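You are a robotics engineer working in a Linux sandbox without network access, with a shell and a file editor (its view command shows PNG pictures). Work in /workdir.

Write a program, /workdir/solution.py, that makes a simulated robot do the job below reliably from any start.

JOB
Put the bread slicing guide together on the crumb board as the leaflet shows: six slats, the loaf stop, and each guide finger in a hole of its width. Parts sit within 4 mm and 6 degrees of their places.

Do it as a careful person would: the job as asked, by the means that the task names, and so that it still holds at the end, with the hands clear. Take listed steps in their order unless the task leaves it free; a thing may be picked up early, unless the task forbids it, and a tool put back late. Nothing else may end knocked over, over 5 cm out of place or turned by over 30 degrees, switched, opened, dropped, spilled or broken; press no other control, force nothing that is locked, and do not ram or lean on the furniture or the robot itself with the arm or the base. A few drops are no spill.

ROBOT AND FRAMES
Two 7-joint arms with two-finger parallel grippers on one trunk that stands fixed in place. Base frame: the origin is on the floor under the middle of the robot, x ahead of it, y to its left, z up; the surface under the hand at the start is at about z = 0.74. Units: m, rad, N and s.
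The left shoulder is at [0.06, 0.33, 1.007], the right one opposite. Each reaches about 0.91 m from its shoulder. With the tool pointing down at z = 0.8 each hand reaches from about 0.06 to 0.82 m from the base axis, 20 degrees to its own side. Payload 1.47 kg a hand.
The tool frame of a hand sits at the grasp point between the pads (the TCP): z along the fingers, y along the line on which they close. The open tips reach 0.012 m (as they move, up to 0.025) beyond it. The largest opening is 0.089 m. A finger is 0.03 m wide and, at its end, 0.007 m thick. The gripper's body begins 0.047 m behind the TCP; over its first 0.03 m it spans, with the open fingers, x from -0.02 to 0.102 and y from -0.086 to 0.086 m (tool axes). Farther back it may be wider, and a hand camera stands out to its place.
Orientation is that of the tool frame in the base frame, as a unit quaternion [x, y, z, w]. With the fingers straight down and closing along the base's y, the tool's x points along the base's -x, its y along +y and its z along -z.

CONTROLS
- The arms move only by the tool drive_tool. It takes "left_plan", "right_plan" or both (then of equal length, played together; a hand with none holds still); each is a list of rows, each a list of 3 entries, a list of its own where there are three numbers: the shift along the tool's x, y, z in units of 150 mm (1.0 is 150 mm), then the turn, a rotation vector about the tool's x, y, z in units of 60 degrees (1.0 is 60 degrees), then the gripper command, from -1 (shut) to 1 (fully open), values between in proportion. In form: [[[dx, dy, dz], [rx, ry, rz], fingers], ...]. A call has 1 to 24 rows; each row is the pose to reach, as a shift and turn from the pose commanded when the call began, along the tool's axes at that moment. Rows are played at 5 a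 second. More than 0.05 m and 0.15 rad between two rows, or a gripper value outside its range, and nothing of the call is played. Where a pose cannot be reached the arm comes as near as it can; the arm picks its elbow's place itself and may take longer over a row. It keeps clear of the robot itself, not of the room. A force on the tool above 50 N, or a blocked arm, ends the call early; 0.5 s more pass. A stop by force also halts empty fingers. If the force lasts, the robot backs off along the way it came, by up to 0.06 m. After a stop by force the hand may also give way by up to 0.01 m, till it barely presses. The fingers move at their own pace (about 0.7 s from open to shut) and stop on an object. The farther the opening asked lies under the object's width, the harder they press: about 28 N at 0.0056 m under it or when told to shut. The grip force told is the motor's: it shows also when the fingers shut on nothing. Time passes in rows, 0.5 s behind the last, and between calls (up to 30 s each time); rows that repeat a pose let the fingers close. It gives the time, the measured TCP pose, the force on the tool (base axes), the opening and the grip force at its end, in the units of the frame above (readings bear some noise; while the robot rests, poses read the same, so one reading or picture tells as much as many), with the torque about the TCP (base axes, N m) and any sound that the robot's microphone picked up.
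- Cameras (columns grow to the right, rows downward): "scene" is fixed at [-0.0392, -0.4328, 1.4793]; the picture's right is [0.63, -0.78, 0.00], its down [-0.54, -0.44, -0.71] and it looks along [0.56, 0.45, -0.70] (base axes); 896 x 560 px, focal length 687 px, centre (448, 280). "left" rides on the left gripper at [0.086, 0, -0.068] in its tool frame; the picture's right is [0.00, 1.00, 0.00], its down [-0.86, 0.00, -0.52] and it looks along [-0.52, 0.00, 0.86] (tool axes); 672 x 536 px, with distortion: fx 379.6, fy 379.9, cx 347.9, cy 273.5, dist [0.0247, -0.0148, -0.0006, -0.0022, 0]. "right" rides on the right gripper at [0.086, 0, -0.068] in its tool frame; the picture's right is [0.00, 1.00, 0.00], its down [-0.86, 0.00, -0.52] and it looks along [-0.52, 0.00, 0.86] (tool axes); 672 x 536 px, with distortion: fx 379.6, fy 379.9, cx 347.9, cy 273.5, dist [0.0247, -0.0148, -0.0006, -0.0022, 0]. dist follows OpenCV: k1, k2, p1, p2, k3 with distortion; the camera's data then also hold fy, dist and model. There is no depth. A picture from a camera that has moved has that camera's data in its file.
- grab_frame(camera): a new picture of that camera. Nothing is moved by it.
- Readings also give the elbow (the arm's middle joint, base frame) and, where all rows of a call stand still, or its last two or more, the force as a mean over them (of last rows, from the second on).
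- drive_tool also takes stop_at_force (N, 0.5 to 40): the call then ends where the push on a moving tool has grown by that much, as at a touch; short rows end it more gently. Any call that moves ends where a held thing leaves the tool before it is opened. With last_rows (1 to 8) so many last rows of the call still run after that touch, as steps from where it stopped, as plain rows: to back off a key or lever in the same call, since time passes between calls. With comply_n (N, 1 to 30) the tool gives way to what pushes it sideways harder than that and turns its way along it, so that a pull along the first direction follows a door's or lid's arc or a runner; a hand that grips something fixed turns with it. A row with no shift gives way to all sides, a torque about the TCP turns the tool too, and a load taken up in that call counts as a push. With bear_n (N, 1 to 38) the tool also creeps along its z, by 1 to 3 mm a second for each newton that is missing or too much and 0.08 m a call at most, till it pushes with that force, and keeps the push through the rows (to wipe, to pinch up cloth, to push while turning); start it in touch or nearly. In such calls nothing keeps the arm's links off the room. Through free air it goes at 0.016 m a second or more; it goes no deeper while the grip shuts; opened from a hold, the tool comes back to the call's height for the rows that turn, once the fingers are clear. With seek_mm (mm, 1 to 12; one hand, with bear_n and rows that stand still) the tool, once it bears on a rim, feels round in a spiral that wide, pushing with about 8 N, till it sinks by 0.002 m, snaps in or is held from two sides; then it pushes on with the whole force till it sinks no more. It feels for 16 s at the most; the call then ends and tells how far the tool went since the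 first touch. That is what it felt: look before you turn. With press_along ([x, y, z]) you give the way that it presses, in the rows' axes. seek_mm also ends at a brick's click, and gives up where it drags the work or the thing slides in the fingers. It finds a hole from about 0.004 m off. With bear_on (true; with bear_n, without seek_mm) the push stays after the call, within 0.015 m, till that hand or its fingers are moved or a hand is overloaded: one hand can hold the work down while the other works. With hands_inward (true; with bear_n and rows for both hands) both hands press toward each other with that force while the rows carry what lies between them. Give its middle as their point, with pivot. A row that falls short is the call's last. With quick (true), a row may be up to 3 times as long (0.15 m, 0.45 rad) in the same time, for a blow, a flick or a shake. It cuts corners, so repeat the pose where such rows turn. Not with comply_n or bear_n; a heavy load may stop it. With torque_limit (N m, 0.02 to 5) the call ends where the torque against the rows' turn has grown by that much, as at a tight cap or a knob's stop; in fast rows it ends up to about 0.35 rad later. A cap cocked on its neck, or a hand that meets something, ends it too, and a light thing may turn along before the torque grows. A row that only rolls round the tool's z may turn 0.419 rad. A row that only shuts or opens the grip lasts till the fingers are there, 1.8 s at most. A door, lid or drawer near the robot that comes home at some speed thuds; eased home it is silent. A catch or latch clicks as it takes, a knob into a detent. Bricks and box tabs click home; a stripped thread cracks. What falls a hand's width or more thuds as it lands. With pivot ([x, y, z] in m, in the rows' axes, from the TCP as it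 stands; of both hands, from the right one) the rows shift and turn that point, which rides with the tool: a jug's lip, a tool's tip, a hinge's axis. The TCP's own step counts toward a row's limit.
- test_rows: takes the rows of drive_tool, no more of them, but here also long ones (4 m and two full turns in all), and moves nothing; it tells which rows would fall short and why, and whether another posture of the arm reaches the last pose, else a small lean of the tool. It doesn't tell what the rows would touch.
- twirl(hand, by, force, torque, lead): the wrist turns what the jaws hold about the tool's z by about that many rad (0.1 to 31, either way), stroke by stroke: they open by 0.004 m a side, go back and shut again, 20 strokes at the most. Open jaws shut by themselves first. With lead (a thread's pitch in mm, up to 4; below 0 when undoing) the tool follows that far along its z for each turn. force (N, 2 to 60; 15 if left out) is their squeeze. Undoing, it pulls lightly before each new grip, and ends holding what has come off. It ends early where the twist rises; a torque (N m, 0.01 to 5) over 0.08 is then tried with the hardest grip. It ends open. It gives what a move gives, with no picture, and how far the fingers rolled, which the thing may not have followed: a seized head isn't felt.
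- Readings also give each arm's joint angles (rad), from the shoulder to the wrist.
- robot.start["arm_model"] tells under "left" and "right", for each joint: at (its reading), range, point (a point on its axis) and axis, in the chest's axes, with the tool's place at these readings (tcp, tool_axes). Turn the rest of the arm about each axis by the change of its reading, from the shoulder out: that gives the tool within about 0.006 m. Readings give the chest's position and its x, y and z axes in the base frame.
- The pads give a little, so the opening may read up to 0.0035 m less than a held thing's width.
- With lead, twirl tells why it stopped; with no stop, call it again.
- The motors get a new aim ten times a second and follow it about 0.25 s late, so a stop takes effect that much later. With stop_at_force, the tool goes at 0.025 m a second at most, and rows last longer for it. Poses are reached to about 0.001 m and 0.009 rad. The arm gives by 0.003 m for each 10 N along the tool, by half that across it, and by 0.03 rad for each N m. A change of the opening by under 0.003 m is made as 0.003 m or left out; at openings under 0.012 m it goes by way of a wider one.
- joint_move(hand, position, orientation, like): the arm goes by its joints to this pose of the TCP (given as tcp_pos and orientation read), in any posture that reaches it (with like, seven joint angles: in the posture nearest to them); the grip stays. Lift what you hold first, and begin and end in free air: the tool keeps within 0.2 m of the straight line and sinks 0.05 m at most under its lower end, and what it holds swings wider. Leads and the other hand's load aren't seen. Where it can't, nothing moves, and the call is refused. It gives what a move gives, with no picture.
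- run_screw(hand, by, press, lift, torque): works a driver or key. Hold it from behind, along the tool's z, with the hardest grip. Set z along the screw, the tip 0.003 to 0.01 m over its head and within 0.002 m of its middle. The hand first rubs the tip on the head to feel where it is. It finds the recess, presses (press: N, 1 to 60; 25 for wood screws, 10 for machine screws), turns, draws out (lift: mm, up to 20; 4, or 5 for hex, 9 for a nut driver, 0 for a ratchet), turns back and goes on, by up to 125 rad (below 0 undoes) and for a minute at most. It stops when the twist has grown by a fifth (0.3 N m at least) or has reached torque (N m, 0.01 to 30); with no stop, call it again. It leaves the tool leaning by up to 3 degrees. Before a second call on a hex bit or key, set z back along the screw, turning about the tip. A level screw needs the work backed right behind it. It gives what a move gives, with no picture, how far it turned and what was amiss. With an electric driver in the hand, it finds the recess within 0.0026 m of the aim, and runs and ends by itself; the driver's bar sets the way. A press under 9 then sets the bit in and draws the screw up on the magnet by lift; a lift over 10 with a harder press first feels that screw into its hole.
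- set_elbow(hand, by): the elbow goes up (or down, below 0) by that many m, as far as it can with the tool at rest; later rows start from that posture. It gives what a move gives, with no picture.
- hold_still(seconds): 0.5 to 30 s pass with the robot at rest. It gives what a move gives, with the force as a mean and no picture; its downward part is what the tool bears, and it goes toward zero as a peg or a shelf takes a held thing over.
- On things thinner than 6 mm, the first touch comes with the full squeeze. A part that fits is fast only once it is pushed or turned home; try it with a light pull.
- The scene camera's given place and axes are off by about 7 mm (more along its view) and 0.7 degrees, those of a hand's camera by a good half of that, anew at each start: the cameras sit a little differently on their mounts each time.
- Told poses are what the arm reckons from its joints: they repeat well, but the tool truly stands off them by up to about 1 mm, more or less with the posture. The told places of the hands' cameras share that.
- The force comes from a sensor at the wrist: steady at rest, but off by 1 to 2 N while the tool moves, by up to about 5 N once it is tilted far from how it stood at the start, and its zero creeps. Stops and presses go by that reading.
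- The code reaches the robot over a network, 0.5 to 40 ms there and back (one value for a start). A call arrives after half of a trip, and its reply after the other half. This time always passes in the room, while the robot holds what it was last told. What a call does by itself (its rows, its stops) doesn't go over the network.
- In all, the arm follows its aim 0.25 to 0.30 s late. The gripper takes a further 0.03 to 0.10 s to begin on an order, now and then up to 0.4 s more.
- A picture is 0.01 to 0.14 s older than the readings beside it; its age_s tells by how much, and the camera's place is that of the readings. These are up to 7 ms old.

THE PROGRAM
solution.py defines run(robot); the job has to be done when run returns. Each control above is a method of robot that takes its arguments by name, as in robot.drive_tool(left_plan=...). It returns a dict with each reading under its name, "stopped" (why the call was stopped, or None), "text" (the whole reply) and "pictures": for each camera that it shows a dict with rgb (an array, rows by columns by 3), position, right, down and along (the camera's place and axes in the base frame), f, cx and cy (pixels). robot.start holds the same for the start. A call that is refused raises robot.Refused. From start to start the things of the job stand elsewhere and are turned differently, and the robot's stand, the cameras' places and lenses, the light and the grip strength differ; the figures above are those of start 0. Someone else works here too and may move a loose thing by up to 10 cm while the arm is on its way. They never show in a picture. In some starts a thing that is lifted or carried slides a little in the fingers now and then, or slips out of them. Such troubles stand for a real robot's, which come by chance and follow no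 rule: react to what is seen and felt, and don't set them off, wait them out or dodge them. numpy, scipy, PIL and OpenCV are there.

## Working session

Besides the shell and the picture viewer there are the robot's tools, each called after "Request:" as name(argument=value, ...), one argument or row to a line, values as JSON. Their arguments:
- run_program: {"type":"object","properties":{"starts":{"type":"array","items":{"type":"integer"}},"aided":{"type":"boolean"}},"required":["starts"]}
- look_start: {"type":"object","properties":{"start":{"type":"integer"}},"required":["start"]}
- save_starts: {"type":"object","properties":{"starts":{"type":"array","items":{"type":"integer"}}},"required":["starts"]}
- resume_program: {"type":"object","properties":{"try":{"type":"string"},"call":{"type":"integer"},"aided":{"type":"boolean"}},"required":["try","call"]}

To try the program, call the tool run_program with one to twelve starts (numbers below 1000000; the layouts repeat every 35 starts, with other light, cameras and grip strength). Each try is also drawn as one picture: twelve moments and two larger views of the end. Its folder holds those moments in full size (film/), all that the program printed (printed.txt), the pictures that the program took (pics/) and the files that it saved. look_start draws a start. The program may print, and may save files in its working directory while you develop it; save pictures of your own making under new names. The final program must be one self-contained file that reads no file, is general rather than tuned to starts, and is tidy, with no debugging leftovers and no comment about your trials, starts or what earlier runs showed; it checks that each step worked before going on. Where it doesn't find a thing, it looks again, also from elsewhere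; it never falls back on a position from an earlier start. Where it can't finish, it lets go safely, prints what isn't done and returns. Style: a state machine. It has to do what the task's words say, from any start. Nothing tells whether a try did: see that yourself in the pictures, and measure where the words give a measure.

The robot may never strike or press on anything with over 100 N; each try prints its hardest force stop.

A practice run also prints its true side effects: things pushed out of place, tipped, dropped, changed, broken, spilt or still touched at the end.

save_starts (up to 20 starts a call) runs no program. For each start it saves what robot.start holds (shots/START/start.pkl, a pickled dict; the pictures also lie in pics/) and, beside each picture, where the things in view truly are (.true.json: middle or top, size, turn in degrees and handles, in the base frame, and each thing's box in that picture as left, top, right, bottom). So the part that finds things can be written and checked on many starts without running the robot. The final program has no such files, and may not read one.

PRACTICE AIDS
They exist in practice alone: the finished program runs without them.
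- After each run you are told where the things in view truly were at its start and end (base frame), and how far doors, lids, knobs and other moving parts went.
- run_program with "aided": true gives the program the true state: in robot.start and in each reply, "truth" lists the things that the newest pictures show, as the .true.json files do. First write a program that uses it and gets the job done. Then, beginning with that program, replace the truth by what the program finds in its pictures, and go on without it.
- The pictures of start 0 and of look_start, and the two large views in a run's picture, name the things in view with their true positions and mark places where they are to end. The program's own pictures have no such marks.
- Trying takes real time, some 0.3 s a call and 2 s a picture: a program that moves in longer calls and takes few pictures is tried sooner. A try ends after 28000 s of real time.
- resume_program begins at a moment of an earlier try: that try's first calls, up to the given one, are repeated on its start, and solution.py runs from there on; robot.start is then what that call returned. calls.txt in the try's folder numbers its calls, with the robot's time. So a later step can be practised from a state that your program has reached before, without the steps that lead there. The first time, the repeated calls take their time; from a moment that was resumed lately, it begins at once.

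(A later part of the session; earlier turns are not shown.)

```bash
cd /workdir && cat src/p5*.py
```

```text
# ---------------------------------------------------------------- planning

TRAVEL_Z = 0.875
HOVER = 0.008
RELEASE_ROOM = 0.008
LEAST_GAP = 0.0012
MAX_TILT = np.radians(62)
REGRIP_COST = 2.5

# Turns (yaw, roll) of the tool against a part's faces. Being light, a loose part follows the closing jaws.
SQUARE = ((0.0, 0.0),)
ASKEW = tuple(itertools.product(np.radians(np.arange(-50, 51, 10)), np.radians((0, -10, 10))))

# Ways to put a part on the table, the best first: its upright axis, and a roll from which it falls flat.
STANCES = {SLAT: ((2, 0), (0, 0.7), (0, -0.7)), STOP: ((2, 0), (1, 0), (0, 0)),
           **dict.fromkeys(FINGERS, ((2, 0), (0, 0), (1, 0)))}

Grasps = namedtuple("Grasps", "poses widths patches costs")
Move = namedtuple("Move", "hand part pick opening grasp width seat cost")


@functools.lru_cache(maxsize=None)
def grasps_for(kind, axis, in_row):
    """Ways to hold a part from above while it stands with that axis upright, as tool poses in its own frame.

    With each go the width between the pads, the middle of their patch on the part, and a cost.
    In a row of fingers the jaws have room only across the row.
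    """
    stance, half = kind.resting(axis)
    pad = np.array(list(itertools.product(np.arange(-9.5, 10) / 10 * PAD_HALF_WIDTH, [0],
                                          np.arange(-25.5, 0) / 26 * PAD_LENGTH)))
    cell = 2 * PAD_HALF_WIDTH * PAD_LENGTH / len(pad)
    sets = []
    for heading in np.pi / 2 * np.arange(0, 4, 2 if in_row else 1):
        ahead = np.array([np.cos(heading), np.sin(heading), 0])
        width, span = 2 * np.abs(np.cross(UP, ahead)) @ half, np.abs(ahead) @ half
        if width > MAX_OPENING - RELEASE_ROOM:
            continue
        offsets = np.arange(-12, 13) * max(0.002, span / 8)
        lean, depth, offset = np.array(list(itertools.product(
            np.radians(np.arange(-30, 61, 10)), (0.0085, 0.013, 0.019, 0.026), offsets))).T
        height = 2 * half[2] - depth + PAD_HALF_WIDTH * np.abs(np.sin(lean))
        tips = invert(stance) @ tool_pose(offset[:, None] * ahead + height[:, None] * UP, heading, lean)
        points = pad @ np.swapaxes(tips[:, :3, :3], 1, 2) + tips[:, None, :3, 3]
        touching = (np.abs(points) < kind.half - 0.0005).all(2)
        area = np.maximum(touching.sum(1), 0.1) * cell
        patches = (points * touching[..., None]).sum(1) * cell / area[:, None]
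        poses = tips @ pose(-UP * tip_of(width))
        costs = (0.4 * np.abs(lean) + 0.8 * np.maximum(-lean, 0) + 60e-6 / area
                 + 8 * length((patches @ stance[:3, :3].T)[:, :2]) + 4 * np.abs(offset))
        behind = Boxes(*(field[4:] for field in hand_boxes(width + 0.004)))
        good = (area > 45e-6) & (depth < 2 * half[2] - 0.002) & (kind.boxes.clearance(behind, poses) > 0)
        sets.append([field[good] for field in (poses, np.full(len(poses), width), patches, costs)])
    return Grasps(*(np.concatenate(field) for field in zip(*sets)))


def yaw_and_tilt(tool):
    """Splits a tool's turn away from fingers down into a turn about the vertical and a tilt."""
    turn = tool @ invert(FINGERS_DOWN)
    yaw = np.arctan2(turn[1, 0] - turn[0, 1], turn[0, 0] + turn[1, 1])
    return yaw, turn_of(pose(turn=-UP * yaw) @ turn)


def straight(start, goal):
    """Closely spaced poses on the straight way from one pose to another."""
    distance, angle = difference(start, goal)
    shares = np.linspace(0, 1, int(max(distance / 0.008, angle / 0.04)) + 2)[:, None]
    turns = pose(turn=shares * turn_of(invert(start) @ goal))
    return shifted(start @ turns, shares * (goal[:3, 3] - start[:3, 3]))


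def drawn_in(hand, tools):
    """The poses, moved level toward the shoulder where the arm is too short for them."""
    for _ in range(4):
        span = hand.posture(tools).wrist - hand.shoulder
        level = span * [1, 1, 0]
        excess = length(level) - np.sqrt(np.maximum((MAX_STRETCH - 0.001) ** 2 - span[..., 2] ** 2, 0))
        tools = shifted(tools, -np.maximum(excess, 0)[..., None] * unit(level))
    return tools


def raised(tools, body, height=TRAVEL_Z):
    """The poses, moved straight up till a body of boxes on the tool is over a height."""
    return shifted(tools, np.multiply.outer(np.maximum(height - body.lowest(tools), 0), UP))


def free_room(hand, tools, body, obstacles):
    """Least gap from the obstacles to hand and forearm, for each of the tool poses."""
    return np.minimum(obstacles.clearance(body, tools), obstacles.gaps(hand.posture(tools).forearm, FOREARM_HALF))


def route(hand, start, goal, body, obstacles, low=False):
    """A clear way in three legs (up, across, down) for a body of boxes on the tool, or None.

    The gap that it keeps shrinks toward its ends. A load is carried low, so that it could not fall far.
    """
    (first_yaw, first_tilt), (last_yaw, last_tilt) = yaw_and_tilt(start), yaw_and_tilt(goal)
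    turn = wrap(last_yaw - first_yaw)
    share = np.linspace(0, 1, 64)[:, None]
    bulge = np.sin(np.pi * share)
    line = start[:3, 3] + share * (goal[:3, 3] - start[:3, 3])
    tilts = first_tilt + share * (last_tilt - first_tilt)
    heights = TRAVEL_Z + np.array((-0.08, -0.04, 0, 0.05) if low else (0, 0.05, -0.04, -0.08))
    for detour, height, sweep in itertools.product((0, 0.5, 1), heights, (turn, turn - np.copysign(2 * np.pi, turn))):
        places = line + 0.1 * detour * bulge * unit((hand.shoulder - line) * [1, 1, 0])
        across = pose(places, UP * (first_yaw + share * sweep)) @ pose(turn=tilts * (1 - detour * bulge)) @ FINGERS_DOWN
        across = raised(across, body, height)
        legs = [drawn_in(hand, leg) for leg in (straight(start, across[0]), across, straight(across[-1], goal))]
        path = np.concatenate(legs)
        if hand.posture(path).reachable().all():
            gone, left = (length((path - end)[:, :2, 3]) + 0.1 * difference(end, path)[1] for end in (start, goal))
            needed = np.minimum(np.minimum(0.5 * gone - 0.001, 0.4 * left + 0.0005), 0.012)
            if (free_room(hand, path, body, obstacles) > needed).all():
                return legs
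    return None


def over_seat(seat, tools):
    """From the tool poses at which a part sits in a seat, those at which it hovers over it."""
    return shifted(tools, UP * (seat.depth + HOVER))


def out_of_place(part, tools):
    """From the tool poses at which a part is gripped, those at which it has just been lifted free."""
    if part.seat:
        return over_seat(part.seat, tools)
    return shifted(tools, UP * (HOVER if part.kind.on_table(part.pose) else HOVER + 2 * BOARD.half[2]))


def clear_of(part, tool, opening):
    """From a tool pose with the jaws round a part, the one at which they have been drawn off it upward."""
    top = part.position[2] + np.abs(part.pose[2, :3]) @ part.kind.half
    way = UP - tool[2, 1] * tool[:3, 1]
    return shifted(tool, way / way[2] * max(top + 0.012 - jaw_boxes(opening).lowest(tool), 0))


def room_to_release(hand, tools, width, obstacles):
    return np.minimum(free_room(hand, tools, hand_boxes(width), obstacles),
                      obstacles.clearance(hand_boxes(width + RELEASE_ROOM), tools))


class Picks:
    """The tool poses at which a hand can take a part, with the number of the grasp and a cost for each."""

    def __init__(self, hand, part, grasps, skews, shunned):
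        self.hand, self.part = hand, part
        sides = part.pose @ part.kind.symmetries[:, None]
        square = sides @ grasps.poses
        steep = square[..., 2, 2] < -np.cos(MAX_TILT)
        square, numbers = square[steep], np.nonzero(steep)[1]
        patches = (sides @ pose(grasps.patches))[steep][:, :3, 3]
        found = []
        for yaw, roll in SQUARE if part.seat else skews:
            turn = pose(turn=UP * yaw) @ pose(turn=roll * unit(np.cross(square[:, :3, 1], UP)))
            tools = pose(patches) @ turn @ pose(-patches) @ square
            good = hand.reaches(tools) & hand.reaches(out_of_place(part, tools))
            costs = 0.3 * np.arccos(-tools[:, 2, 2].clip(-1, 1)) + 2 * abs(yaw) + 3 * abs(roll) + hand.strain(tools)
            found.append((tools[good], numbers[good], costs[good]))
        self.tools, self.numbers, self.costs = (np.concatenate(field) for field in zip(*found))
        for tool in shunned:
            self.costs += 0.7 * ((length((self.tools - tool)[:, :3, 3]) < 0.015)
                                 & ((self.tools[:, :3, :3] * tool[:3, :3]).sum((1, 2)) > 2.9))
        self.openings, self.rooms = np.zeros(len(self.tools)), np.full(len(self.tools), np.inf)

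    def check_room(self, indices, width, others):
        """Works out for some of the poses the best opening to come down with, and the gap that it leaves."""
        indices = indices[np.isinf(self.rooms[indices])]
        tools, everything = self.tools[indices], Boxes.join([others, self.part.boxes])
        openings = np.minimum(width + np.array([0.020, 0.014, 0.009, 0.006, 0.030, 0.042, 0.060]), MAX_OPENING)
        rooms = np.array([everything.clearance(jaw_boxes(opening), tools) for opening in openings])
        self.openings[indices] = openings[np.minimum(rooms, 0.005).argmax(0)]
        self.rooms[indices] = np.minimum(rooms.max(0), free_room(self.hand, tools, hand_boxes(width), others))


class Planner:
    """Chooses which part goes next, by which hand and which grasp, for the scene as it stands now.

    Shunned tool poses are those of earlier grips: if a part is still there, it is better taken in another way.
    """

    def __init__(self, scene, hands, shunned=()):
        self.scene, self.hands = scene, hands
        self.picks = functools.lru_cache(None)(
            lambda hand, part, hold, skews: Picks(hand, part, grasps_for(*hold), skews, shunned))
        self.place_costs = functools.lru_cache(None)(self.costs_at)

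    def next_move(self):
        """A move that seats a part, or else one that lays a part where it can be gripped better. Strays go first."""
        pairs, strays = self.ranked_pairs(), self.scene.strays()
        for parts in (strays, dict.fromkeys(part for part, _ in pairs if part not in strays)):
            chosen = [(part, seat) for part, seat in pairs if part in parts]
            firsts = [next(pair for pair in chosen if pair[0] is part) for part in dict(chosen)]
            for plan, options in ((self.best_move, chosen), (self.relay, firsts),
                                  (self.relay, [(part, None) for part in parts if not part.seat])):
                for skews, (part, seat) in itertools.product((SQUARE, ASKEW), options):
                    move = plan(part, seat, skews)
                    if move:
                        return move
        raise Setback("no way was found to bring the next part to its seat")

    def ranked_pairs(self):
        """Parts and due seats, first those pairs that leave the arms' reach enough for the other seats."""
        due, ranked = self.scene.due_seats(), []
        for kind in dict.fromkeys(seat.kind for seat in due):
            seats = [seat for seat in self.scene.open_seats() if seat.kind is kind]
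            parts = [part for part in self.scene.spare_parts() if part.kind is kind]
            costs = np.array([[self.rough_cost(part, seat) for seat in seats] for part in parts])
            for (row, part), (column, seat) in itertools.product(enumerate(parts), enumerate(seats)):
                if seat in due:
                    rest = np.delete(np.delete(costs, row, 0), column, 1)
                    total = costs[row, column] + rest[linear_sum_assignment(rest)].sum()
                    regret = total - costs[linear_sum_assignment(costs)].sum()
                    ranked.append((regret + 0.1 * costs[row, column], part, seat))
        return [(part, seat) for _, part, seat in sorted(ranked, key=lambda entry: entry[0])]

    def rough_cost(self, part, seat):
        """The cost of bringing a part to a seat, by reach alone; more if that takes a second grip or hand."""
        costs = [2 * REGRIP_COST]
        for hand in self.hands:
            if part.position[1] * hand.side > 0 and np.isfinite(self.place_costs(hand, seat)).any():
                costs.append(REGRIP_COST + length(part.position - hand.shoulder))
            costs.append(self.move_costs(hand, part, seat, SQUARE).min(initial=np.inf))
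        return min(costs)

    @staticmethod
    def costs_at(hand, seat):
        """The cost of each grasp at a seat; infinite where the arm does not reach."""
        grasps = grasps_for(*seat.hold)
        tools = seat.pose @ grasps.poses
        return np.where(hand.reaches(tools) & hand.reaches(over_seat(seat, tools)), grasps.costs + hand.strain(tools), np.inf)

    def move_costs(self, hand, part, seat, skews):
        """The cost of each pick for a seat; infinite where it is known not to work."""
        picks = self.picks(hand, part, seat.hold, skews)
        return np.where(picks.rooms > LEAST_GAP, picks.costs + self.place_costs(hand, seat)[picks.numbers], np.inf)

    def is_blocked(self, seat, part):
        return self.scene.boxes(part, seat.holder).gaps(seat.pose, seat.kind.half) < LEAST_GAP

    def best_move(self, part, seat, skews):
        moves = [] if self.is_blocked(seat, part) else [self.move_by(hand, part, seat, skews) for hand in self.hands]
        return min(filter(None, moves), key=lambda move: move.cost, default=None)

    def move_by(self, hand, part, seat, skews):
        """The cheapest clear way for one hand to bring a part to a seat, or None."""
        grasps, picks = grasps_for(*seat.hold), self.picks(hand, part, seat.hold, skews)
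        costs, others = self.move_costs(hand, part, seat, skews), self.scene.obstacles(hand, part)
        order, tries = np.argsort(costs)[:np.isfinite(costs).sum()], 0
        for batch in np.array_split(order, len(order) // 300 + 1):
            moves = []
            for width in np.unique(grasps.widths[picks.numbers[batch]]):
                chosen = batch[grasps.widths[picks.numbers[batch]] == width]
                picks.check_room(chosen, width, others)
                chosen = chosen[picks.rooms[chosen] > LEAST_GAP]
                rooms = room_to_release(hand, seat.pose @ grasps.poses[picks.numbers[chosen]], width, others)
                moves += [Move(hand, part, invert(part.pose) @ picks.tools[index], picks.openings[index],
                               grasps.poses[picks.numbers[index]], width, seat,
                               costs[index] + 0.0006 / room + 0.0006 / picks.rooms[index])
                          for index, room in zip(chosen, rooms) if room > LEAST_GAP]
            for move in sorted(moves, key=lambda move: move.cost)[:4]:
                if self.has_route(move, others):
                    return move
                tries += 1
            if tries > 12:
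                break
        return None

    @staticmethod
    def has_route(move, others):
        hand, part, pick = move.hand, move.part, move.part.pose @ move.pick
        loaded = Boxes.join([hand_boxes(move.width), part.kind.boxes.at(invert(move.grasp))])
        over = clear_of(part, pick, move.opening)
        return (route(hand, out_of_place(part, pick), over_seat(move.seat, move.seat.pose @ move.grasp), loaded, others)
                and route(hand, hand.gateway(over), over, hand_boxes(move.opening), Boxes.join([others, part.boxes])))

    def relay(self, part, seat, skews):
        """A move that puts a part down elsewhere on the table; with a seat, so that it can go there next."""
        for rest in self.resting_places(part):
            if not any((self.picks(hand, part, rest.hold, skews).rooms > LEAST_GAP).any() for hand in self.hands):
                continue
            resting = Thing(part.kind, rest.pose)
            if seat is None or self.rough_cost(resting, seat) < REGRIP_COST:
                first = self.best_move(part, rest, skews)
                if first and (seat is None or self.could_go_on(part, resting, seat)):
                    return first
        return None

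    def could_go_on(self, part, resting, seat):
        parts = self.scene.parts
        self.scene.parts = [resting if other is part else other for other in parts]
        move = self.best_move(resting, seat, SQUARE)
        self.scene.parts = parts
        return move is not None

    def resting_places(self, part):
        """Yields clear places on the table, stance by stance, first those with room and near the middle of the work."""
        kind, others = part.kind, self.scene.boxes(part)
        floors = pose(self.scene.chart.roomy_spots(0.09)[:, None], np.outer(np.pi * np.arange(4) / 4, UP)).reshape(-1, 4, 4)
        remoteness = length(floors[:, :3, 3] - self.scene.board.position * [0.8, 0.5, 1])
        for axis, roll in STANCES[kind]:
            stance, half = kind.resting(axis)
            tipped = floors @ pose(UP * half[1] * abs(np.sin(roll)), (roll, 0, 0))
            gaps = others.gaps(tipped @ stance, kind.half, enough=0.06)
            for index in np.argsort(remoteness - 3 * gaps)[:100]:
                if gaps[index] > 0.02:
                    yield Seat(TABLE, kind, invert(TABLE.pose) @ tipped[index], axis=axis)

    def placement(self, move, seats):
        """The move of a part that is in the hand, made to fit how it lies there: to one of the seats, or else the table."""
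        hand, part = move.hand, move.part
        others, grasps = self.scene.obstacles(hand), part.kind.symmetries @ invert(hand.load.pose)
        for seat in itertools.chain(seats, self.resting_places(part)):
            if seat.kind is part.kind and not self.is_blocked(seat, part):
                tools = seat.pose @ grasps
                good = ((tools[:, 2, 2] < -np.cos(MAX_TILT + 0.2)) & hand.posture(tools).reachable()
                        & (room_to_release(hand, tools, hand.opening, others) > 0.0002))
                for grasp in sorted(grasps[good], key=lambda grasp: difference(hand.pose, seat.pose @ grasp)[1]):
                    if route(hand, hand.pose, over_seat(seat, seat.pose @ grasp), hand.body(), others):
                        return move._replace(grasp=grasp, seat=seat)
        raise Setback(f"no place was found for the {part.kind.name} in the {hand.name} hand")
```

```bash
cd /workdir && cat src/p6*.py src/dev.py
```

```text
# ---------------------------------------------------------------- moving a hand

GATEWAY_Z = 1.02


class Hand:
    """One arm with its gripper and camera."""

    def __init__(self, robot, name, side):
        self.robot, self.name, self.side = robot, name, side
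        self.shoulder = np.array(robot.start["chest position"]) + [0.06, 0.33 * side, 0]
        self.read(robot.start)
        self.asked_opening = MAX_OPENING
        self.load = self.partner = None
        self.told_mount = invert(self.pose) @ told_camera(robot.start["pictures"][name])
        self.mount_error = np.eye(4)
        self.table_tint, self.table_light = None, 110.0
        self.home = self.viewpoint(0.50, 0.45 * side)

    def read(self, reply):
        turn = Rotation.from_quat(reply[self.name + "_orientation"]).as_rotvec()
        self.pose = pose(reply[self.name + "_tcp_pos"], turn)
        self.opening = reply[self.name + "_gripper_width"]
        self.joints = np.array(reply[self.name + "_joint angles"])
        self.stopped = reply["stopped"]

    # ---- where it can be

    def body(self):
        """Boxes of the hand and of what it holds, in the tool frame."""
        return Boxes.join([hand_boxes(self.opening), self.load.boxes if self.load else NO_BOXES])

    def posture(self, tools):
        return Posture(self.shoulder, tools)

    def reaches(self, tools):
        return self.posture(tools).reachable(slack=1)

    def strain(self, tools):
        """A cost that grows as the arm nears its full stretch."""
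        return 4 * np.maximum(self.posture(tools).stretch - 0.6, 0)

    def heading_to(self, x, y):
        return np.arctan2(y - self.shoulder[1], x - self.shoulder[0])

    def viewpoint(self, x, y):
        """The tool pose at which the camera looks straight down from high over a spot."""
        tool = tool_pose((0, 0, 0), self.heading_to(x, y), CAMERA_PITCH)
        return drawn_in(self, shifted(tool, [x, y, 1.16] - (tool @ self.told_mount)[:3, 3]))

    def view_of(self, point, turn, lean):
        """The tool pose at which the camera looks at a point from close by, turned away from the arm's own heading."""
        tool = tool_pose((0, 0, 0), self.heading_to(*point[:2]) + turn, lean)
        camera = tool @ self.told_mount
        sight = camera[:3, 2] * (TABLE_Z + 0.27 - point[2]) / camera[2, 2]
        return drawn_in(self, shifted(tool, point + sight - camera[:3, 3]))

    def gateway(self, tool):
        """A pose in free air near a tool pose, from which the arm can swing home and back by its joints."""
        posture = self.posture(tool)
        radius = np.clip(length((tool[:3, 3] - self.shoulder)[:2]), 0.35, 0.55)
        spot = self.shoulder[:2] + radius * np.array([np.cos(posture.heading), np.sin(posture.heading)])
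        return tool_pose([*spot, GATEWAY_Z], posture.heading + np.clip(posture.roll, -2.6, 2.6))

    def at_home(self):
        return difference(self.pose, self.home)[0] < 0.01

    def twisted(self):
        """Whether the shoulder has wandered from the posture with the elbow up."""
        return np.abs(self.joints - self.posture(self.pose).joints(self.side))[:3].max() > 0.9

    # ---- seeing and feeling

    def look(self, past_load=True):
        """A new picture, in which the jaws count as unseen, and with past_load also what they hold."""
        hidden = [jaw_boxes(self.opening).grown(0.0012)]
        if past_load and self.load:
            hidden.append(self.load.boxes.grown(0.003))
        return Shot(self, self.robot.grab_frame(camera=self.name)["pictures"][self.name], Boxes.join(hidden))

    def holds(self):
        """Whether there is something between the shut jaws."""
        return self.asked_opening == 0 and self.opening > 0.005

    def feel(self, goal, force):
        """Goes straight to the goal, slowly; tells whether something stopped it on the way."""
        count = int(difference(self.pose, goal)[0] / 0.02) + 1
        step = invert(self.pose) @ goal
        shares = np.arange(1, count + 1)[:, None] / count
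        self.drive(self.pose @ pose(shares * step[:3, 3], shares * turn_of(step)), stop_at_force=force)
        return bool(self.stopped)

    # ---- moving

    def drive(self, poses, **options):
        steps = invert(self.pose) @ np.asarray(poses)
        fingers = float(np.clip(2 * self.asked_opening / MAX_OPENING - 1, -1, 1))
        rows = [[(shift / 0.15).tolist(), (turn / np.radians(60)).tolist(), fingers]
                for shift, turn in zip(steps[:, :3, 3], turn_of(steps))]
        self.read(self.robot.drive_tool(**{self.name + "_plan": rows}, **options))

    def pause(self):
        """Stands still for long enough that arm and jaws come to rest."""
        self.drive([self.pose] * 2)

    def set_opening(self, opening):
        if opening != self.asked_opening:
            self.asked_opening = opening
            self.pause()

    def let_go(self, opening):
        self.set_opening(min(opening, MAX_OPENING))
        self.load = None

    def follow(self, path, pace=0.04):
        """Goes along a path, by about pace (m) a row, and comes to rest at its end."""
        distances, angles = difference(path[:-1], path[1:])
        clock = np.concatenate([[0], np.cumsum(np.maximum(distances / pace, angles / 0.125) + 1e-6)])
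        times = np.linspace(0, clock[-1], int(clock[-1]) + 2)[1:]
        spots = np.interp(times, clock, np.arange(len(path)))
        before = np.minimum(spots.astype(int), len(path) - 2)
        steps, shares = invert(path[before]) @ path[before + 1], (spots - before)[:, None]
        rows = path[before] @ pose(shares * steps[:, :3, 3], shares * turn_of(steps))
        for part in np.array_split(np.concatenate([rows, rows[-1:]]), len(rows) // 23 + 1):
            self.drive(part)
            distance, angle = difference(self.pose, part[-1])
            if self.stopped or distance > 0.012 or angle > 0.06:
                raise Setback(f"the {self.name} hand did not get there: {self.stopped or 'it fell short'}")

    def go_straight(self, goal, pace=0.025):
        distance, angle = difference(self.pose, goal)
        if distance > 0.002 or angle > 0.02:
            self.follow(drawn_in(self, straight(self.pose, goal)), pace)

    def settle(self, goal, tolerance=0.0004):
        """Takes out what is left between the pose reached and the goal."""
        for _ in range(3):
            distance, angle = difference(self.pose, goal)
            if distance < tolerance and angle < 8 * tolerance:
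                return
            self.follow(straight(self.pose, goal), pace=0.02)

    def rise(self):
        """Goes straight up, over all that stands on the table."""
        self.go_straight(raised(self.pose, self.body()))

    def travel(self, goal, obstacles):
        """Goes up, across and down to the goal, clear of the obstacles."""
        if self.at_home():
            self.swing_to(self.gateway(goal))
        legs = route(self, self.pose, goal, self.body(), obstacles, low=self.load is not None)
        if not legs:
            raise Setback(f"no clear way was found for the {self.name} hand")
        for leg, pace in zip(legs, (0.025, 0.04, 0.025)):
            distance, angle = difference(leg[0], leg[-1])
            if distance > 0.002 or angle > 0.02:
                self.follow(leg, pace)

    def swing_to(self, goal):
        """Goes to a pose in free air by the joints, which brings the elbow back up."""
        self.read(self.robot.joint_move(hand=self.name, position=goal[:3, 3].tolist(),
                                        orientation=Rotation.from_matrix(goal[:3, :3]).as_quat().tolist(),
                                        like=self.posture(goal).joints(self.side)))
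        self.pause()

    def go_home(self):
        """Takes the empty hand up and out of the other's way. A twisted arm may fall short on the way to its gateway."""
        if self.at_home():
            return
        if self.pose[2, 3] < GATEWAY_Z - 0.03:
            self.rise()
            with contextlib.suppress(Setback):
                self.go_straight(self.gateway(self.pose), pace=0.04)
        self.swing_to(self.home)


# ================================================================ development hooks (left out of the final build)
import pickle as _pk, time as _tm, traceback as _tb
np.set_printoptions(precision=2, suppress=True, linewidth=200)
_D = dict(n=0, log=open('dev.txt', 'w'), truth=None, t=0, pics=[], job=None, state='', pic=None, drop=0)
def _log(*a):
    print('[%d %.0fs]' % (_D['n'], _D['t']), *a, file=_D['log'], flush=True)
def _tname(t): return t['name'].replace('board slat', 'slat')
def _held(truth):
    for h in _D['job'].hands:
        if h.load:
            want = (h.pose @ h.load.pose)[:3, 3]
            t = min((t for t in truth if _tname(t) == h.load.kind.name), key=lambda t: length(want - t['centre']), default=None)
            if t and length(want - t['centre']) < .07: _log('  T held', carry(invert(h.pose), np.array(t['centre'])) * 1e3, 'believed', h.load.pose[:3, 3] * 1e3, 'tilt', t.get('tilt'))
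def _compare(job):
    for t in _D['truth'] or []:
        c = [p for p in job.scene.parts + [job.scene.board] if p.kind.name == _tname(t)]
        e = min((length(p.position - t['centre']) for p in c), default=9)
        if e > .0035 and _tname(t) in [k.name for k in list(PARTS) + [BOARD]]: _log('  T MISMATCH %.1f' % (e * 1e3), t['name'], t['centre'], 'yaw', t.get('yaw'), 'tilt', t.get('tilt'))
class _Robot:
    def __init__(s, r): s.r, s.start, s.Refused = r, r.start, r.Refused
    def __getattr__(s, name):
        def call(**k):
            _D['n'] += 1
            R = getattr(s.r, name)(**k); _D['t'] = R.get('time', _D['t'])
            if R.get('truth'):
                _D['truth'] = R['truth']
                if name == 'grab_frame': _held(R['truth'])
            if R.get('stopped') and 'changed by as much' not in R['stopped']: _log('  stopped:', R['stopped'][:250])
            if 'heard' in R.get('text', ''): _log('  text:', [l for l in R['text'].split('\n') if 'heard' in l])
            if name != 'grab_frame': _D['last'] = R
            return R
        return call
def _vec(T): return np.r_[T[:3, 3] * 1e3, np.degrees(turn_of(T))]
def _snap(job):
    sc = job.scene
    return [(t.kind.name, t.pose.copy(), None if t.seat is None else t.seat.step or 0) for t in [sc.board] + sc.fixtures + sc.racks + sc.parts]
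_look = Hand.look
def _look2(self, *a, **k):
    s = _look(self, *a, **k); j = _D['job']
    _D['pics'].append(dict(n=_D['n'], hand=self.name, state=_D['state'], opening=self.opening, hidden=tuple(s.hidden), mount_error=self.mount_error, told_mount=self.told_mount,
                           load=self.load and (self.load.kind.name, self.load.pose.copy()), scene=_snap(j), truth=_D['truth'], tint=self.table_tint, light=self.table_light,
                           part=j.move and (j.move.part.kind.name, j.move.part.pose.copy())))
    _pk.dump(_D['pics'], open('pics.pkl', 'wb')); return s
Hand.look = _look2
_measure = measure
def measure(kind, guess, shots, *a, **k):
    f = _measure(kind, guess, shots, *a, **k)
    if _D['state'] not in ('locate', 'calibrate'): _log('  measure', kind.name, _vec(invert(guess) @ f.pose), 'support %.2f of %d' % (f.support, f.count))
    return f
_shows = Scene.shows
def _shows2(self, part, shots, *a):
    if _D['state'] != 'locate': _log('  shows %.2f' % min(s.agreement(part.kind, part.pose, self.boxes(part)) for s in shots))
    return _shows(self, part, shots, *a)
Scene.shows = _shows2
def _desc(p): return '%s %s up%s' % (p.kind.name, p.position.round(3).tolist(), p.pose[2, :3].round(2).tolist())
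def _wrap(name):
    f = getattr(Job, name)
    def g(self):
        _D['state'] = name; _D['job'] = self; t = _tm.process_time()
        try: r = f(self)
        except Exception as e:
            _log(name, 'RAISED', repr(e))
            if 'fell short' in repr(e):
                _log('   ', _D['last']['text'][:300].replace('\n', ' | '))
                for h in self.hands: _log('   ', h.name, _vec(h.pose), h.joints, np.array(h.posture(h.pose).joints(h.side)))
            raise
        m = self.move; x = ''
        if name == 'choose' and r.__name__ == 'approach':
            T = m.seat.pose @ m.grasp
            x = '%s %s -> step %s %s lean %.0f cost %.2f open %.0f grasp %s' % (m.hand.name, _desc(m.part), m.seat.step, (m.seat.local[:2, 3] * 1e3).round().tolist() + [m.seat.hold[1]], np.degrees(np.arccos(-T[2, 2].clip(-1, 1))), m.cost, m.opening * 1e3, m.grasp[:3, 3] * 1e3)
            x += ' skew %.0f' % np.degrees(min(difference(m.pick, s @ m.grasp)[1] for s in m.part.kind.symmetries))
        if name == 'grip': x = 'width %.1f' % (m.hand.opening * 1e3) + ' joints off ' + str(m.hand.joints - m.hand.posture(m.hand.pose).joints(m.hand.side))
        if name == 'locate':
            sc = self.scene; _compare(self)
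            x = 'board %s parts %d open %d suspects %s loose %s' % (_vec(sc.board.pose), len(sc.parts), len(sc.open_seats()), np.round(sc.suspects, 3).tolist(), [_desc(p) for p in sc.parts if not p.seat and (p.kind in FINGERS or abs(p.pose[2, 2]) < .99 or p in sc.strays())])
            _pk.dump(_snap(self), open('scene%d.pkl' % _D['n'], 'wb'))
        if name == 'report': _compare(self); x = 'open %d' % len(self.scene.open_seats())
        _log(name, '(%.1f)' % (_tm.process_time() - t), x); return r
    g.__name__ = name; setattr(Job, name, g)
for _n in 'withdraw survey look_closely calibrate locate choose approach grip carry align insert release recover put_down report'.split(): _wrap(_n)
_feel = Hand.feel
def _feel2(self, goal, force):
    r = _feel(self, goal, force); L = _D['last']
    if _D['state'] == 'insert' or r: _log('  feel: off goal', (self.pose - goal)[:3, 3] * 1e3, 'force', np.array(L[self.name + '_force']), 'width %.1f' % (self.opening * 1e3))
    return r
Hand.feel = _feel2
_follow = Hand.follow
def _follow2(self, path, pace=0.04):
    """Practice only: lets the load fall somewhere on the way, to exercise the recovery."""
    rng = _D['rng']
    if self.load and _D['state'] in ('carry', 'align') and rng.random() < _D['drop'] * min(1, .25 + difference(path[0], path[-1])[0] / .2):
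        cut = rng.integers(2, len(path) + 1); _follow(self, path[:cut], pace)
        self.set_opening(self.opening + .012); self.set_opening(0)
        _log('  DEV DROP at', (self.pose @ self.load.pose)[:3, 3] * 1e3); raise Setback('dev drop')
    return _follow(self, path, pace)
Hand.follow = _follow2
def run(robot):
    _D['rng'] = np.random.default_rng(int(robot.start['pictures']['left']['rgb'].sum()) + _D.get('seed', 0))
    try: Job(_Robot(robot)).run()
    except Exception:
        _log(_tb.format_exc()); raise
```

```bash
cd /workdir && cat src/p7*.py; cat off.py summ.py show.sh
```

```text
# ---------------------------------------------------------------- the job

SURVEY_SPOTS = np.array([(0.50, 0.45), (0.76, 0.42), (0.70, 0.10), (0.48, 0.10)])
CLOSE_VIEWS = ((-1.9, 0), (0, 0.35), (1.9, 0))
MAX_SETBACKS, MAX_SEARCHES, MAX_ATTEMPTS = 12, 3, 6
TOUCH, PUSH, PULL = 5.0, 7.0, 12.0
IN_HAND = np.array([0.001, 0.0005, 0.001, 0.005, 0.012, 0.005])
SLID_IN_HAND = np.array([0.006, 0.0005, 0.006, 0.005, 0.1, 0.005])


def sidestep(count, size):
    """A level step in a direction that differs with each count; none for a count under 1."""
    return size * (count > 0) * np.array([np.cos(2.4 * count), np.sin(2.4 * count), 0])


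class Job:
    """The state machine. Each state is a method that does one step, checks it and returns the next state.

    A step that fails raises a Setback, which leads to the state recover.
    """

    def __init__(self, robot):
        self.robot = robot
        self.hands = left, right = Hand(robot, "left", 1), Hand(robot, "right", -1)
        left.partner, right.partner = right, left
        self.scene = Scene()
        self.move, self.shots, self.shunned = None, [], []
        self.calibrated = self.reviewed = False
        self.fewest_open = len(self.scene.seats)
        self.surveys = self.searches = self.setbacks = self.attempts = self.jams = 0

    def run(self):
        state = self.withdraw
        while state:
            try:
                state = state()
            except (Setback, self.robot.Refused) as trouble:
                print(f"{state.__name__}: {trouble}")
                self.setbacks += 1
                state = self.recover if self.setbacks < 2 * MAX_SETBACKS else self.report

    # ---- finding things

    def withdraw(self):
        """Gets the hands clear, to look at everything anew."""
        for hand in self.hands:
            hand.go_home()
            hand.let_go(MAX_OPENING)
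        self.move = None
        return self.survey if self.setbacks < MAX_SETBACKS else self.report

    def survey(self):
        """Takes pictures of the whole table, each time from somewhat different places."""
        self.shots = []
        for hand in self.hands:
            for x, y in SURVEY_SPOTS + sidestep(self.surveys, 0.04)[:2]:
                hand.swing_to(hand.viewpoint(x, y * hand.side))
                self.shots.append(hand.look())
            hand.swing_to(hand.home)
        self.surveys += 1
        return self.look_closely

    def look_closely(self):
        """Takes pictures from all round the board, and round the spots where something unknown seemed to lie."""
        board = self.scene.board.pose if self.calibrated else self.scene.board_guesses(Chart(self.shots))[0]
        for hand in self.hands:
            obstacles = self.scene.obstacles(hand)
            spots = [board[:3, 3]] + [spot for spot in self.scene.suspects if spot[1] * hand.side > 0]
            for spot, (turn, lean) in itertools.product(spots, CLOSE_VIEWS):
                view = hand.view_of(spot, turn + sidestep(self.surveys - 1, 0.4)[0], lean)
                if hand.posture(view).reachable() and free_room(hand, view, hand.body(), obstacles) > 0.025:
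                    hand.travel(view, obstacles)
                    self.shots.append(hand.look())
            hand.go_home()
        return self.locate if self.calibrated else self.calibrate

    def calibrate(self):
        """Learns from the pictures of the board how the cameras sit on the hands."""
        guesses = self.scene.board_guesses(Chart(self.shots))
        fit, errors = max((calibration(self.hands, guess, self.shots) for guess in guesses),
                          key=lambda result: result[0].support)
        if fit.support < 0.8:
            raise Setback("the pictures of the board do not agree")
        for hand, error in zip(self.hands, errors):
            hand.mount_error = error
        for shot in self.shots:
            shot.classify()
        self.scene.board.pose, self.calibrated = fit.pose, True
        return self.locate

    def locate(self):
        """Finds all the things. If a part stays missing after some more looks, the work goes on without it."""
        self.scene.review(self.shots)
        self.reviewed = True
        if not self.scene.missing():
            self.searches = 0
        elif self.searches < MAX_SEARCHES:
            self.searches += 1
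            print("not found yet: " + ", ".join(kind.name for kind in self.scene.missing()))
            return self.survey
        return self.choose

    # ---- bringing a part to its seat

    def choose(self):
        """Plans the next move. The job is done only when fresh pictures show every seat filled."""
        open_seats = len(self.scene.open_seats())
        if not open_seats:
            return self.report if self.reviewed else self.withdraw
        if open_seats < self.fewest_open:
            self.fewest_open, self.setbacks = open_seats, 0
        self.move = Planner(self.scene, self.hands, self.shunned).next_move()
        self.shunned.append(self.move.part.pose @ self.move.pick)
        self.reviewed, self.attempts, self.jams = False, 0, 0
        for hand in self.hands:
            if hand is not self.move.hand or hand.twisted():
                hand.go_home()
        return self.approach

    def approach(self):
        """Goes over the part, and makes sure twice on the way down that it still lies there."""
        hand, part, move = self.move.hand, self.move.part, self.move
        high = raised(clear_of(part, part.pose @ move.pick, move.opening), hand_boxes(MAX_OPENING))
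        hand.travel(drawn_in(hand, high), self.scene.obstacles(hand))
        hand.set_opening(MAX_OPENING)
        shot = hand.look()
        if part.seat:
            self.scene.update(part.seat.holder, [shot])
        self.confirm(part, shot)
        hand.set_opening(move.opening)
        hand.go_straight(clear_of(part, part.pose @ move.pick, move.opening))
        self.confirm(part, hand.look())
        return self.grip

    def confirm(self, part, shot):
        spread = IN_SEAT if part.seat else FLAT if part.kind.on_table(part.pose) else NEAR_SEAT
        measured = self.scene.update(part, [shot], spread)
        if not self.scene.shows(part, [shot], 0.6 if measured else 0.85):
            raise Setback(f"the {part.kind.name} is not where it was")

    def grip(self):
        hand, part, move = self.move.hand, self.move.part, self.move
        pick = part.pose @ move.pick
        hand.settle(clear_of(part, pick, move.opening))
        if hand.feel(pick, TOUCH):
            raise Setback(f"the hand met something on its way to the {part.kind.name}")
        hand.settle(pick)
        hand.set_opening(0)
        if not -0.004 < hand.opening - move.width < 0.003:
            hand.let_go(move.opening)
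            raise Setback(f"the jaws did not close on the {part.kind.name}")
        hand.load = Thing(part.kind, invert(move.grasp))
        self.scene.parts.remove(part)
        if hand.feel(out_of_place(part, hand.pose), PULL):
            hand.let_go(move.opening)
            raise Setback(f"the {part.kind.name} did not come along: {hand.stopped}")
        return self.carry

    def carry(self):
        """Brings the part close to its seat, and measures there how it lies in the hand."""
        hand, seat = self.move.hand, self.move.seat
        self.attempts += 1
        if self.attempts > MAX_ATTEMPTS:
            raise Setback(f"the {seat.kind.name} cannot be brought into its seat")
        for view in self.load_views():
            hand.travel(view, self.scene.obstacles(hand))
            self.check_hold()
            shot = hand.look(past_load=False)
            if self.measure_load(shot):
                self.find_holder(shot)
                self.move = Planner(self.scene, self.hands).placement(self.move, [seat] + self.scene.due_seats())
                hand.load.pose = invert(self.move.grasp)
                return self.align if self.move.seat is seat else self.carry
        self.attempts = MAX_ATTEMPTS
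        raise Setback(f"the {seat.kind.name} cannot be made out in the hand")

    def load_views(self):
        """Poses near the seat, first those at which the held part stands out best from what lies behind it."""
        hand, seat = self.move.hand, self.move.seat
        high = raised(over_seat(seat, seat.pose @ invert(hand.load.pose)), hand.body(),
                      TABLE_Z + 0.04 if seat.holder is TABLE else TRAVEL_Z)
        views = drawn_in(hand, shifted(high, np.outer((0, 0.05, -0.05, 0.1, -0.1), unit(high[:3, 1] * [1, 1, 0]))))
        boxes = self.scene.boxes()
        alike = Boxes(*(field[boxes.colours == seat.kind.colour] for field in boxes)).grown(0.004)

        def blur(view):
            outline = carry(view @ hand.load.pose, seat.kind.corners)
            hits = alike.entries((view @ hand.told_mount)[:3, 3], outline)
            return np.isfinite(hits).any(1).mean() + 3 * length(view[:3, 3] - high[:3, 3])

        clear = free_room(hand, views, hand.body(), self.scene.obstacles(hand)) > 0.005
        return sorted(views[clear & hand.posture(views).reachable()], key=blur)

    def check_hold(self):
        if not self.move.hand.holds():
            raise Setback(f"the {self.move.part.kind.name} has left the hand")

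    def measure_load(self, shot):
        """Finds the part in the hand: as it was gripped, else slid a little, else anywhere along its length."""
        load = self.move.hand.load
        along = np.eye(3)[load.kind.long_axis]
        for slides, spread, reaches in (([0], IN_HAND, (6, 4, 2)), ([0], SLID_IN_HAND, (24, 12, 6, 3, 2)),
                                        (np.arange(-0.06, 0.061, 0.01), SLID_IN_HAND, (24, 12, 6, 3, 2))):
            fit = max((measure(load.kind, shot.tool @ load.pose @ pose(slide * along), [shot], self.scene.boxes(),
                               spread, reaches, shot.tool) for slide in slides), key=lambda fit: fit.support)
            if fit.support > 0.8:
                load.pose = invert(shot.tool) @ fit.pose
                return True
        return False

    def find_holder(self, shot):
        holder, hand = self.move.seat.holder, self.move.hand
        if holder is not TABLE and not self.scene.update(holder, [shot], extra=hand.load.boxes.at(shot.tool)):
            raise Setback(f"the {holder.kind.name} is not where it was")

    def align(self):
        """Holds the part just over its seat, by a picture taken from right there; after jams, a little aside."""
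        hand, seat, grasp = self.move.hand, self.move.seat, self.move.grasp
        hand.travel(over_seat(seat, seat.pose @ grasp), self.scene.obstacles(hand))
        self.find_holder(hand.look())
        hand.settle(shifted(over_seat(seat, seat.pose @ grasp), sidestep(self.jams - 1, 0.0008)))
        self.check_hold()
        return self.insert

    def insert(self):
        """Lowers the part till it bears, and checks that it does so on the floor of its seat."""
        hand, seat = self.move.hand, self.move.seat
        hover = hand.pose
        seated = shifted(hover, -UP * (seat.depth + HOVER))
        hand.feel(shifted(seated, -UP * 0.004), PUSH)
        self.check_hold()
        if hand.pose[2, 3] - seated[2, 3] < 0.004:
            return self.release
        hand.go_straight(hover)
        self.jams += 1
        return self.carry

    def release(self):
        """Lets go, draws back, and checks in a picture that the part has stayed."""
        hand, part, seat = self.move.hand, self.move.part, self.move.seat
        hand.let_go(self.move.width + RELEASE_ROOM)
        part.pose, part.seat = seat.pose, None if seat.holder is TABLE else seat
        self.scene.parts.append(part)
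        hand.go_straight(clear_of(part, hand.pose, hand.opening))
        hand.rise()
        if seat.holder is TABLE:
            self.setbacks += 1
            if not part.kind.on_table(part.pose) or self.setbacks >= MAX_SETBACKS:
                return self.withdraw
        if not self.scene.shows(part, [hand.look()]):
            raise Setback(f"the {part.kind.name} has not stayed where it was put")
        self.move = None
        return self.choose

    # ---- coping with setbacks, and ending

    def recover(self):
        """A part that is still in the hand gets another attempt, or else is put down. Then all is looked at anew."""
        if not self.move:
            return self.withdraw
        hand = self.move.hand
        hand.pause()
        if hand.holds() and self.attempts < MAX_ATTEMPTS and self.setbacks < MAX_SETBACKS:
            self.attempts += 1
            return self.carry
        if hand.holds():
            return self.put_down
        hand.load = None
        return self.withdraw

    def put_down(self):
        """Lowers what the hand holds till it bears, on a clear spot of the table if it gets there, and lets go."""
        hand = self.move.hand
        with contextlib.suppress(Setback):
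            move = Planner(self.scene, self.hands).placement(self.move, [])
            hand.travel(drawn_in(hand, shifted(move.seat.pose @ move.grasp, UP * 0.06)), self.scene.obstacles(hand))
        if hand.holds():
            hand.feel(shifted(hand.pose, UP * (TABLE_Z + 0.001 - hand_boxes(hand.opening).lowest(hand.pose))), TOUCH)
        hand.let_go(hand.opening + 2 * RELEASE_ROOM)
        return self.withdraw

    def report(self):
        undone = [f"{seat.kind.name} (step {seat.step})" for seat in self.scene.open_seats()]
        print("Not done: " + ", ".join(undone) if undone else "The slicing guide is put together.")
        return None


def run(robot):
    Job(robot).run()
# offline harness (dev only)
import pickle,glob,json,sys,time
for _f in sorted(glob.glob('/workdir/src/p[0-9]*.py')): exec(compile(open(_f).read(),_f,'exec'))
np.set_printoptions(precision=4,suppress=True,linewidth=170)
class FakeRobot:
    class Refused(Exception): pass
    def __init__(s,n): s.start=pickle.load(open(f'/workdir/shots/{n%35}/start.pkl','rb'))
def load_survey(run):
    n=int(run.split('start')[-1]); r=FakeRobot(n)
    hands=[Hand(r,'left',1),Hand(r,'right',-1)]; shots=[]
    for name,op,P,*rest in pickle.load(open(f'/workdir/runs/{run}/survey.pkl','rb')):
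        h=hands[name=='right']; h.opening=op; shots.append(Shot(h,P,jaw_boxes(op).grown(.0012)))
    return n,hands,shots
def truth(n):
    th={}
    for c in ['scene','left','right']:
        for t in json.load(open(f'/workdir/shots/{n%35}/pics/000_{c}.true.json'))['things']: th[(t['name'],tuple(t['centre']))]=t
    return list(th.values())
PAL=np.array([(0,0,0),(200,120,60),(30,40,130),(60,200,240),(255,255,255),(80,80,80),(255,0,255)],np.uint8)
def grid(ims,cols,sc=1,name='r'):
    ims=[cv2.resize(i,None,fx=sc,fy=sc,interpolation=cv2.INTER_AREA if sc<1 else cv2.INTER_CUBIC) for i in ims]
    while len(ims)%cols: ims.append(np.zeros_like(ims[0]))
    cv2.imwrite(f'/workdir/pics/{name}.png',np.vstack([np.hstack(ims[i:i+cols]) for i in range(0,len(ims),cols)]))
def bgr(s): return s.image[...,::-1].astype(np.uint8).copy()
SIGNS=np.array(list(itertools.product((-1,1),repeat=3)))
def draw(im,s,kind,place,col=(0,0,255),k=1):
    c=carry(place,SIGNS*kind.half)
    if carry(invert(s.camera),c)[:,2].min()<.01: return
    for i in range(8):
        for j in range(i):
            if abs(SIGNS[i]-SIGNS[j]).sum()==2:
                p=(s.project(np.linspace(c[i],c[j],8))+.5)*k-.5
                cv2.polylines(im,[(p*8).astype(np.int32)],False,col,1,cv2.LINE_AA,3)
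def yaw_of(T): return np.degrees(np.arctan2(T[1,0],T[0,0]))
NONE=Boxes(np.zeros((0,4,4)),np.zeros((0,3)),np.zeros(0,int))
RUNS=['006_start1','006_start3']+[f'007_start{n}' for n in (5,6,11,14,16,19,26,29,33,23)]
def load_cal(run):
    n,hands,shots=load_survey(run); B,E=pickle.load(open('/workdir/cals.pkl','rb'))[run]
    for h,e in zip(hands,E): h.mount_error=e
    return n,hands,shots,B
def show_edges(s,kind,place,blockers=None,reach=2,k=4,W=640,H=480,centre=None):
    im=cv2.resize(bgr(s),None,fx=k,fy=k,interpolation=cv2.INTER_CUBIC)
    pts,pix,nrm,found,_=s.find_edges(kind,place,NONE if blockers is None else blockers,reach)
    for p,q,n,f in zip(s.project(carry(place,pts)),pix,nrm,found):
        a=tuple(((p+.5)*k).astype(int)); b=tuple(((q+.5)*k).astype(int))
        if f: cv2.line(im,a,b,(0,255,255)); cv2.circle(im,b,2,(0,255,0) if abs(dot(p-q,n))<1.2 else (0,255,255),-1)
        cv2.circle(im,a,1,(0,0,255) if f else (255,0,255),-1 if f else 2)
    u,v=np.clip(s.project(place[:3,3] if centre is None else centre),0,[671,535]); u,v=int(u*k),int(v*k)
    return np.pad(im,((H//2,H//2),(W//2,W//2),(0,0)))[v:v+H,u:u+W]
KN={'board slat':SLAT,'loaf stop':STOP,'narrow guide finger':NARROW,'medium guide finger':MEDIUM,'wide guide finger':WIDE,'crumb board':BOARD}
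def true_scene(n):
    r=FakeRobot(n); hands=[Hand(r,'left',1),Hand(r,'right',-1)]; hands[0].partner,hands[1].partner=hands[::-1]; sc=Scene(); T=truth(n)
    P=lambda t:pose(t['centre'],UP*np.radians(t['yaw']))
    sc.board.pose=[P(t) for t in T if t['name']=='crumb board'][0]
    sc.parts=[Thing(KN[t['name']],P(t)) for t in T if t['name'] in('board slat','loaf stop')]
    L=[t for t in T if 'narrow' in t['name'] and t['centre'][1]>0.05]; R=[t for t in T if 'finger' in t['name'] and t['centre'][1]<0.05]
    a=np.radians(L[0]['yaw']); c=np.mean([t['centre'] for t in L],0)-.06*np.array([np.cos(a),np.sin(a),0]); d=np.mean([t['centre'] for t in R],0)
    for c,a,kinds in((c,a,(WIDE,MEDIUM,MEDIUM,WIDE,NARROW,NARROW)),(d,np.radians(R[0]['yaw']),(NARROW,MEDIUM,WIDE,NARROW,WIDE,MEDIUM))):
        rack=Thing(RACK,pose([c[0],c[1],.754],UP*a)); sc.racks.append(rack)
        for (x,y),k in zip(RACK_HOLES,kinds):
            s=Seat(rack,k,pose((x,y,RACK_FLOOR))); sc.holes.append(s); sc.parts.append(Thing(k,s.pose,s))
    foot=pickle.load(open('/workdir/leaflets.pkl','rb')).get(n)
    if foot is None:
        front=max(carry(p.pose,p.kind.corners)[:,0].max() for p in sc.parts+sc.racks+[sc.board] if abs(p.position[1])<.27)
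        foot=pose((front+.115,0,.743))
    sc.fixtures=[Thing(LEAFLET_FOOT,foot),Thing(LEAFLET,foot@LEAFLET_ON_FOOT)]
    sc.chart=Chart.__new__(Chart); sc.chart.grid=np.stack(np.meshgrid(Chart.XS,Chart.YS,TABLE_Z,indexing='ij'),-1)[:,:,0]
    x0=min(carry(p.pose,p.kind.corners)[:,0].min() for p in sc.parts+[sc.board])-.02; g=sc.chart.grid
    sc.chart.table=((g[...,0]>x0)&(g[...,0]<x0+.72)&(abs(g[...,1])<.6)).astype(np.float32)
    return sc,hands

ALLK={k.name:k for k in (SLAT,STOP,NARROW,MEDIUM,WIDE,BOARD,RACK,LEAFLET,LEAFLET_FOOT)}
class Run:
    def __init__(s,run):
        s.dir=f'/workdir/runs/{run}'; s.n=int(run.split('start')[-1].split('_')[0])
        s.P=pickle.load(open(s.dir+'/pics.pkl','rb'))
        s.files=sorted((f for f in glob.glob(s.dir+'/pics/*.png') if '/000_' not in f and 'scene' not in f),key=lambda f:int(f.split('/')[-1].split('_')[0]))[-len(s.P):]
        r=FakeRobot(s.n); s.hands=[Hand(r,'left',1),Hand(r,'right',-1)]
    def idx(s,n): return [i for i,p in enumerate(s.P) if p['n']==n][0]
    def between(s,a,b): return [s.shot(p['n']) for p in s.P if a<=p['n']<=b]
    def rec(s,n): return s.P[s.idx(n)]
    def shot(s,n):
        i=s.idx(n); p=s.P[i]; pic=json.load(open(s.files[i][:-3]+'json')); pic={k:np.array(v) if isinstance(v,list) else v for k,v in pic.items()}
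        pic['rgb']=cv2.imread(s.files[i])[...,::-1]
        h=s.hands[p['hand']=='right']; h.told_mount=p['told_mount']; h.mount_error=p['mount_error']; h.opening=p['opening']; h.table_tint=p['tint']; h.table_light=p['light']
        return Shot(h,pic,Boxes(*p['hidden']))
    def scene(s,n):
        sc=Scene()
        for name,T,step in s.rec(n)['scene']:
            k=ALLK[name]
            if k is BOARD: sc.board.pose=T
            elif k is RACK: sc.racks.append(Thing(k,T))
            elif k in PARTS:
                seat=min((q for q in sc.seats if q.kind is k),key=lambda q:length(q.pose[:3,3]-T[:3,3])) if step else None
                sc.parts.append(Thing(k,T,seat))
            else: sc.fixtures.append(Thing(k,T))
        return sc
def edges_full(s,kind,place,blockers=None,reach=2,k=1.5,im=None):
    if im is None: im=cv2.resize(bgr(s),None,fx=k,fy=k,interpolation=cv2.INTER_CUBIC)
    pts,pix,nrm,found,_=s.find_edges(kind,place,NONE if blockers is None else blockers,reach)
    for p,q,n,f in zip(s.project(carry(place,pts)),pix,nrm,found):
        a=tuple(((p+.5)*k).astype(int)); b=tuple(((q+.5)*k).astype(int))
        if f: cv2.line(im,a,b,(0,255,255)); cv2.circle(im,b,2,(0,255,0) if abs(dot(p-q,n))<1.2 else (0,255,255),-1)
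        else: cv2.circle(im,a,2,(255,0,255),-1)
    return im
def survey_at(R,n):
    """shots of the survey that ended with the locate at call n, with the final calibration"""
    i=max(k for k,p in enumerate(R.P) if p['n']<=n); j=i
    while j>0 and R.P[j-1]['state'] in('survey','look_closely') and not (R.P[j]['state']=='survey' and R.P[j-1]['state']=='look_closely'): j-=1
    shots=[R.shot(p['n']) for p in R.P[j:i+1]]
    for h in R.hands:
        c=[p for p in R.P[i+1:] if p['hand']==h.name and abs(p['mount_error']-np.eye(4)).max()>0]
        if c: h.mount_error=c[0]['mount_error']
    for s in shots: s.classify()
    return shots
def scene_from(snap):
    sc=Scene()
    for name,T,step in snap:
        k=ALLK[name]
        if k is BOARD: sc.board.pose=T
        elif k is RACK: sc.racks.append(Thing(k,T)); sc.holes+=[Seat(sc.racks[-1],NARROW,pose((x,y,RACK_FLOOR))) for x,y in RACK_HOLES]
        elif k in PARTS:
            seat=None
            if step is not None:
                seat=min((q for q in (sc.seats if step else sc.holes)),key=lambda q:length(q.pose[:3,3]-T[:3,3]))
                if not step: seat=Seat(seat.holder,k,seat.floor)
            sc.parts.append(Thing(k,T,seat))
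        else: sc.fixtures.append(Thing(k,T))
    return sc
def located(R,n): return scene_from(pickle.load(open(R.dir+'/scene%d.pkl'%n,'rb')))
def crop(s,kind,place,blockers=None,reach=3,k=3,W=300,H=300):
    im=edges_full(s,kind,place,blockers,reach,k); u,v=((np.clip(s.project(place[:3,3]),0,[671,535])+.5)*k).astype(int)
    return np.pad(im,((H//2,H//2),(W//2,W//2),(0,0)))[v:v+H,u:u+W]
def in_view(s,p): u=s.project(p); return (u>0).all() and (u<[672,536]).all()
import sys,glob,re
W=int(sys.argv[2]) if len(sys.argv)>2 else 170
for f in sorted(glob.glob(f'runs/{sys.argv[1]}*/dev.txt'),key=lambda f:int(re.search(r'start(\d+)',f).group(1))):
    L=open(f).read().split('\n'); print('==',f.split('/')[1],L[-2][:100]); nl=0
    for l in L:
        if re.search(r'\] locate \(',l):
            nl+=1; m=re.search(r'parts (\d+) open (\d+) suspects (.*) loose (.*)',l)
            if m.group(1)!='19' or m.group(4)!='[]' or m.group(3)!='[]': print('  ',l.split()[0],'locate',m.group(0)[:W])
        elif 'RAISED' in l and 'dev drop' not in l: print('  ',re.sub(r'stopped in row.*?hand\): |; the commanded.*|Setback|RAISED ','',l)[:W])
        elif 'MISMATCH' in l or 'Error' in l or 'step None' in l or 'put_down' in l: print('  ',l[:W])
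show () 
{ 
    awk -v a=$2 -v b=$3 '{n=substr($1,2)+0; if(n>=a&&n<=b) print}' runs/$1/dev.txt | cut -c1-${4:-200}
}
```

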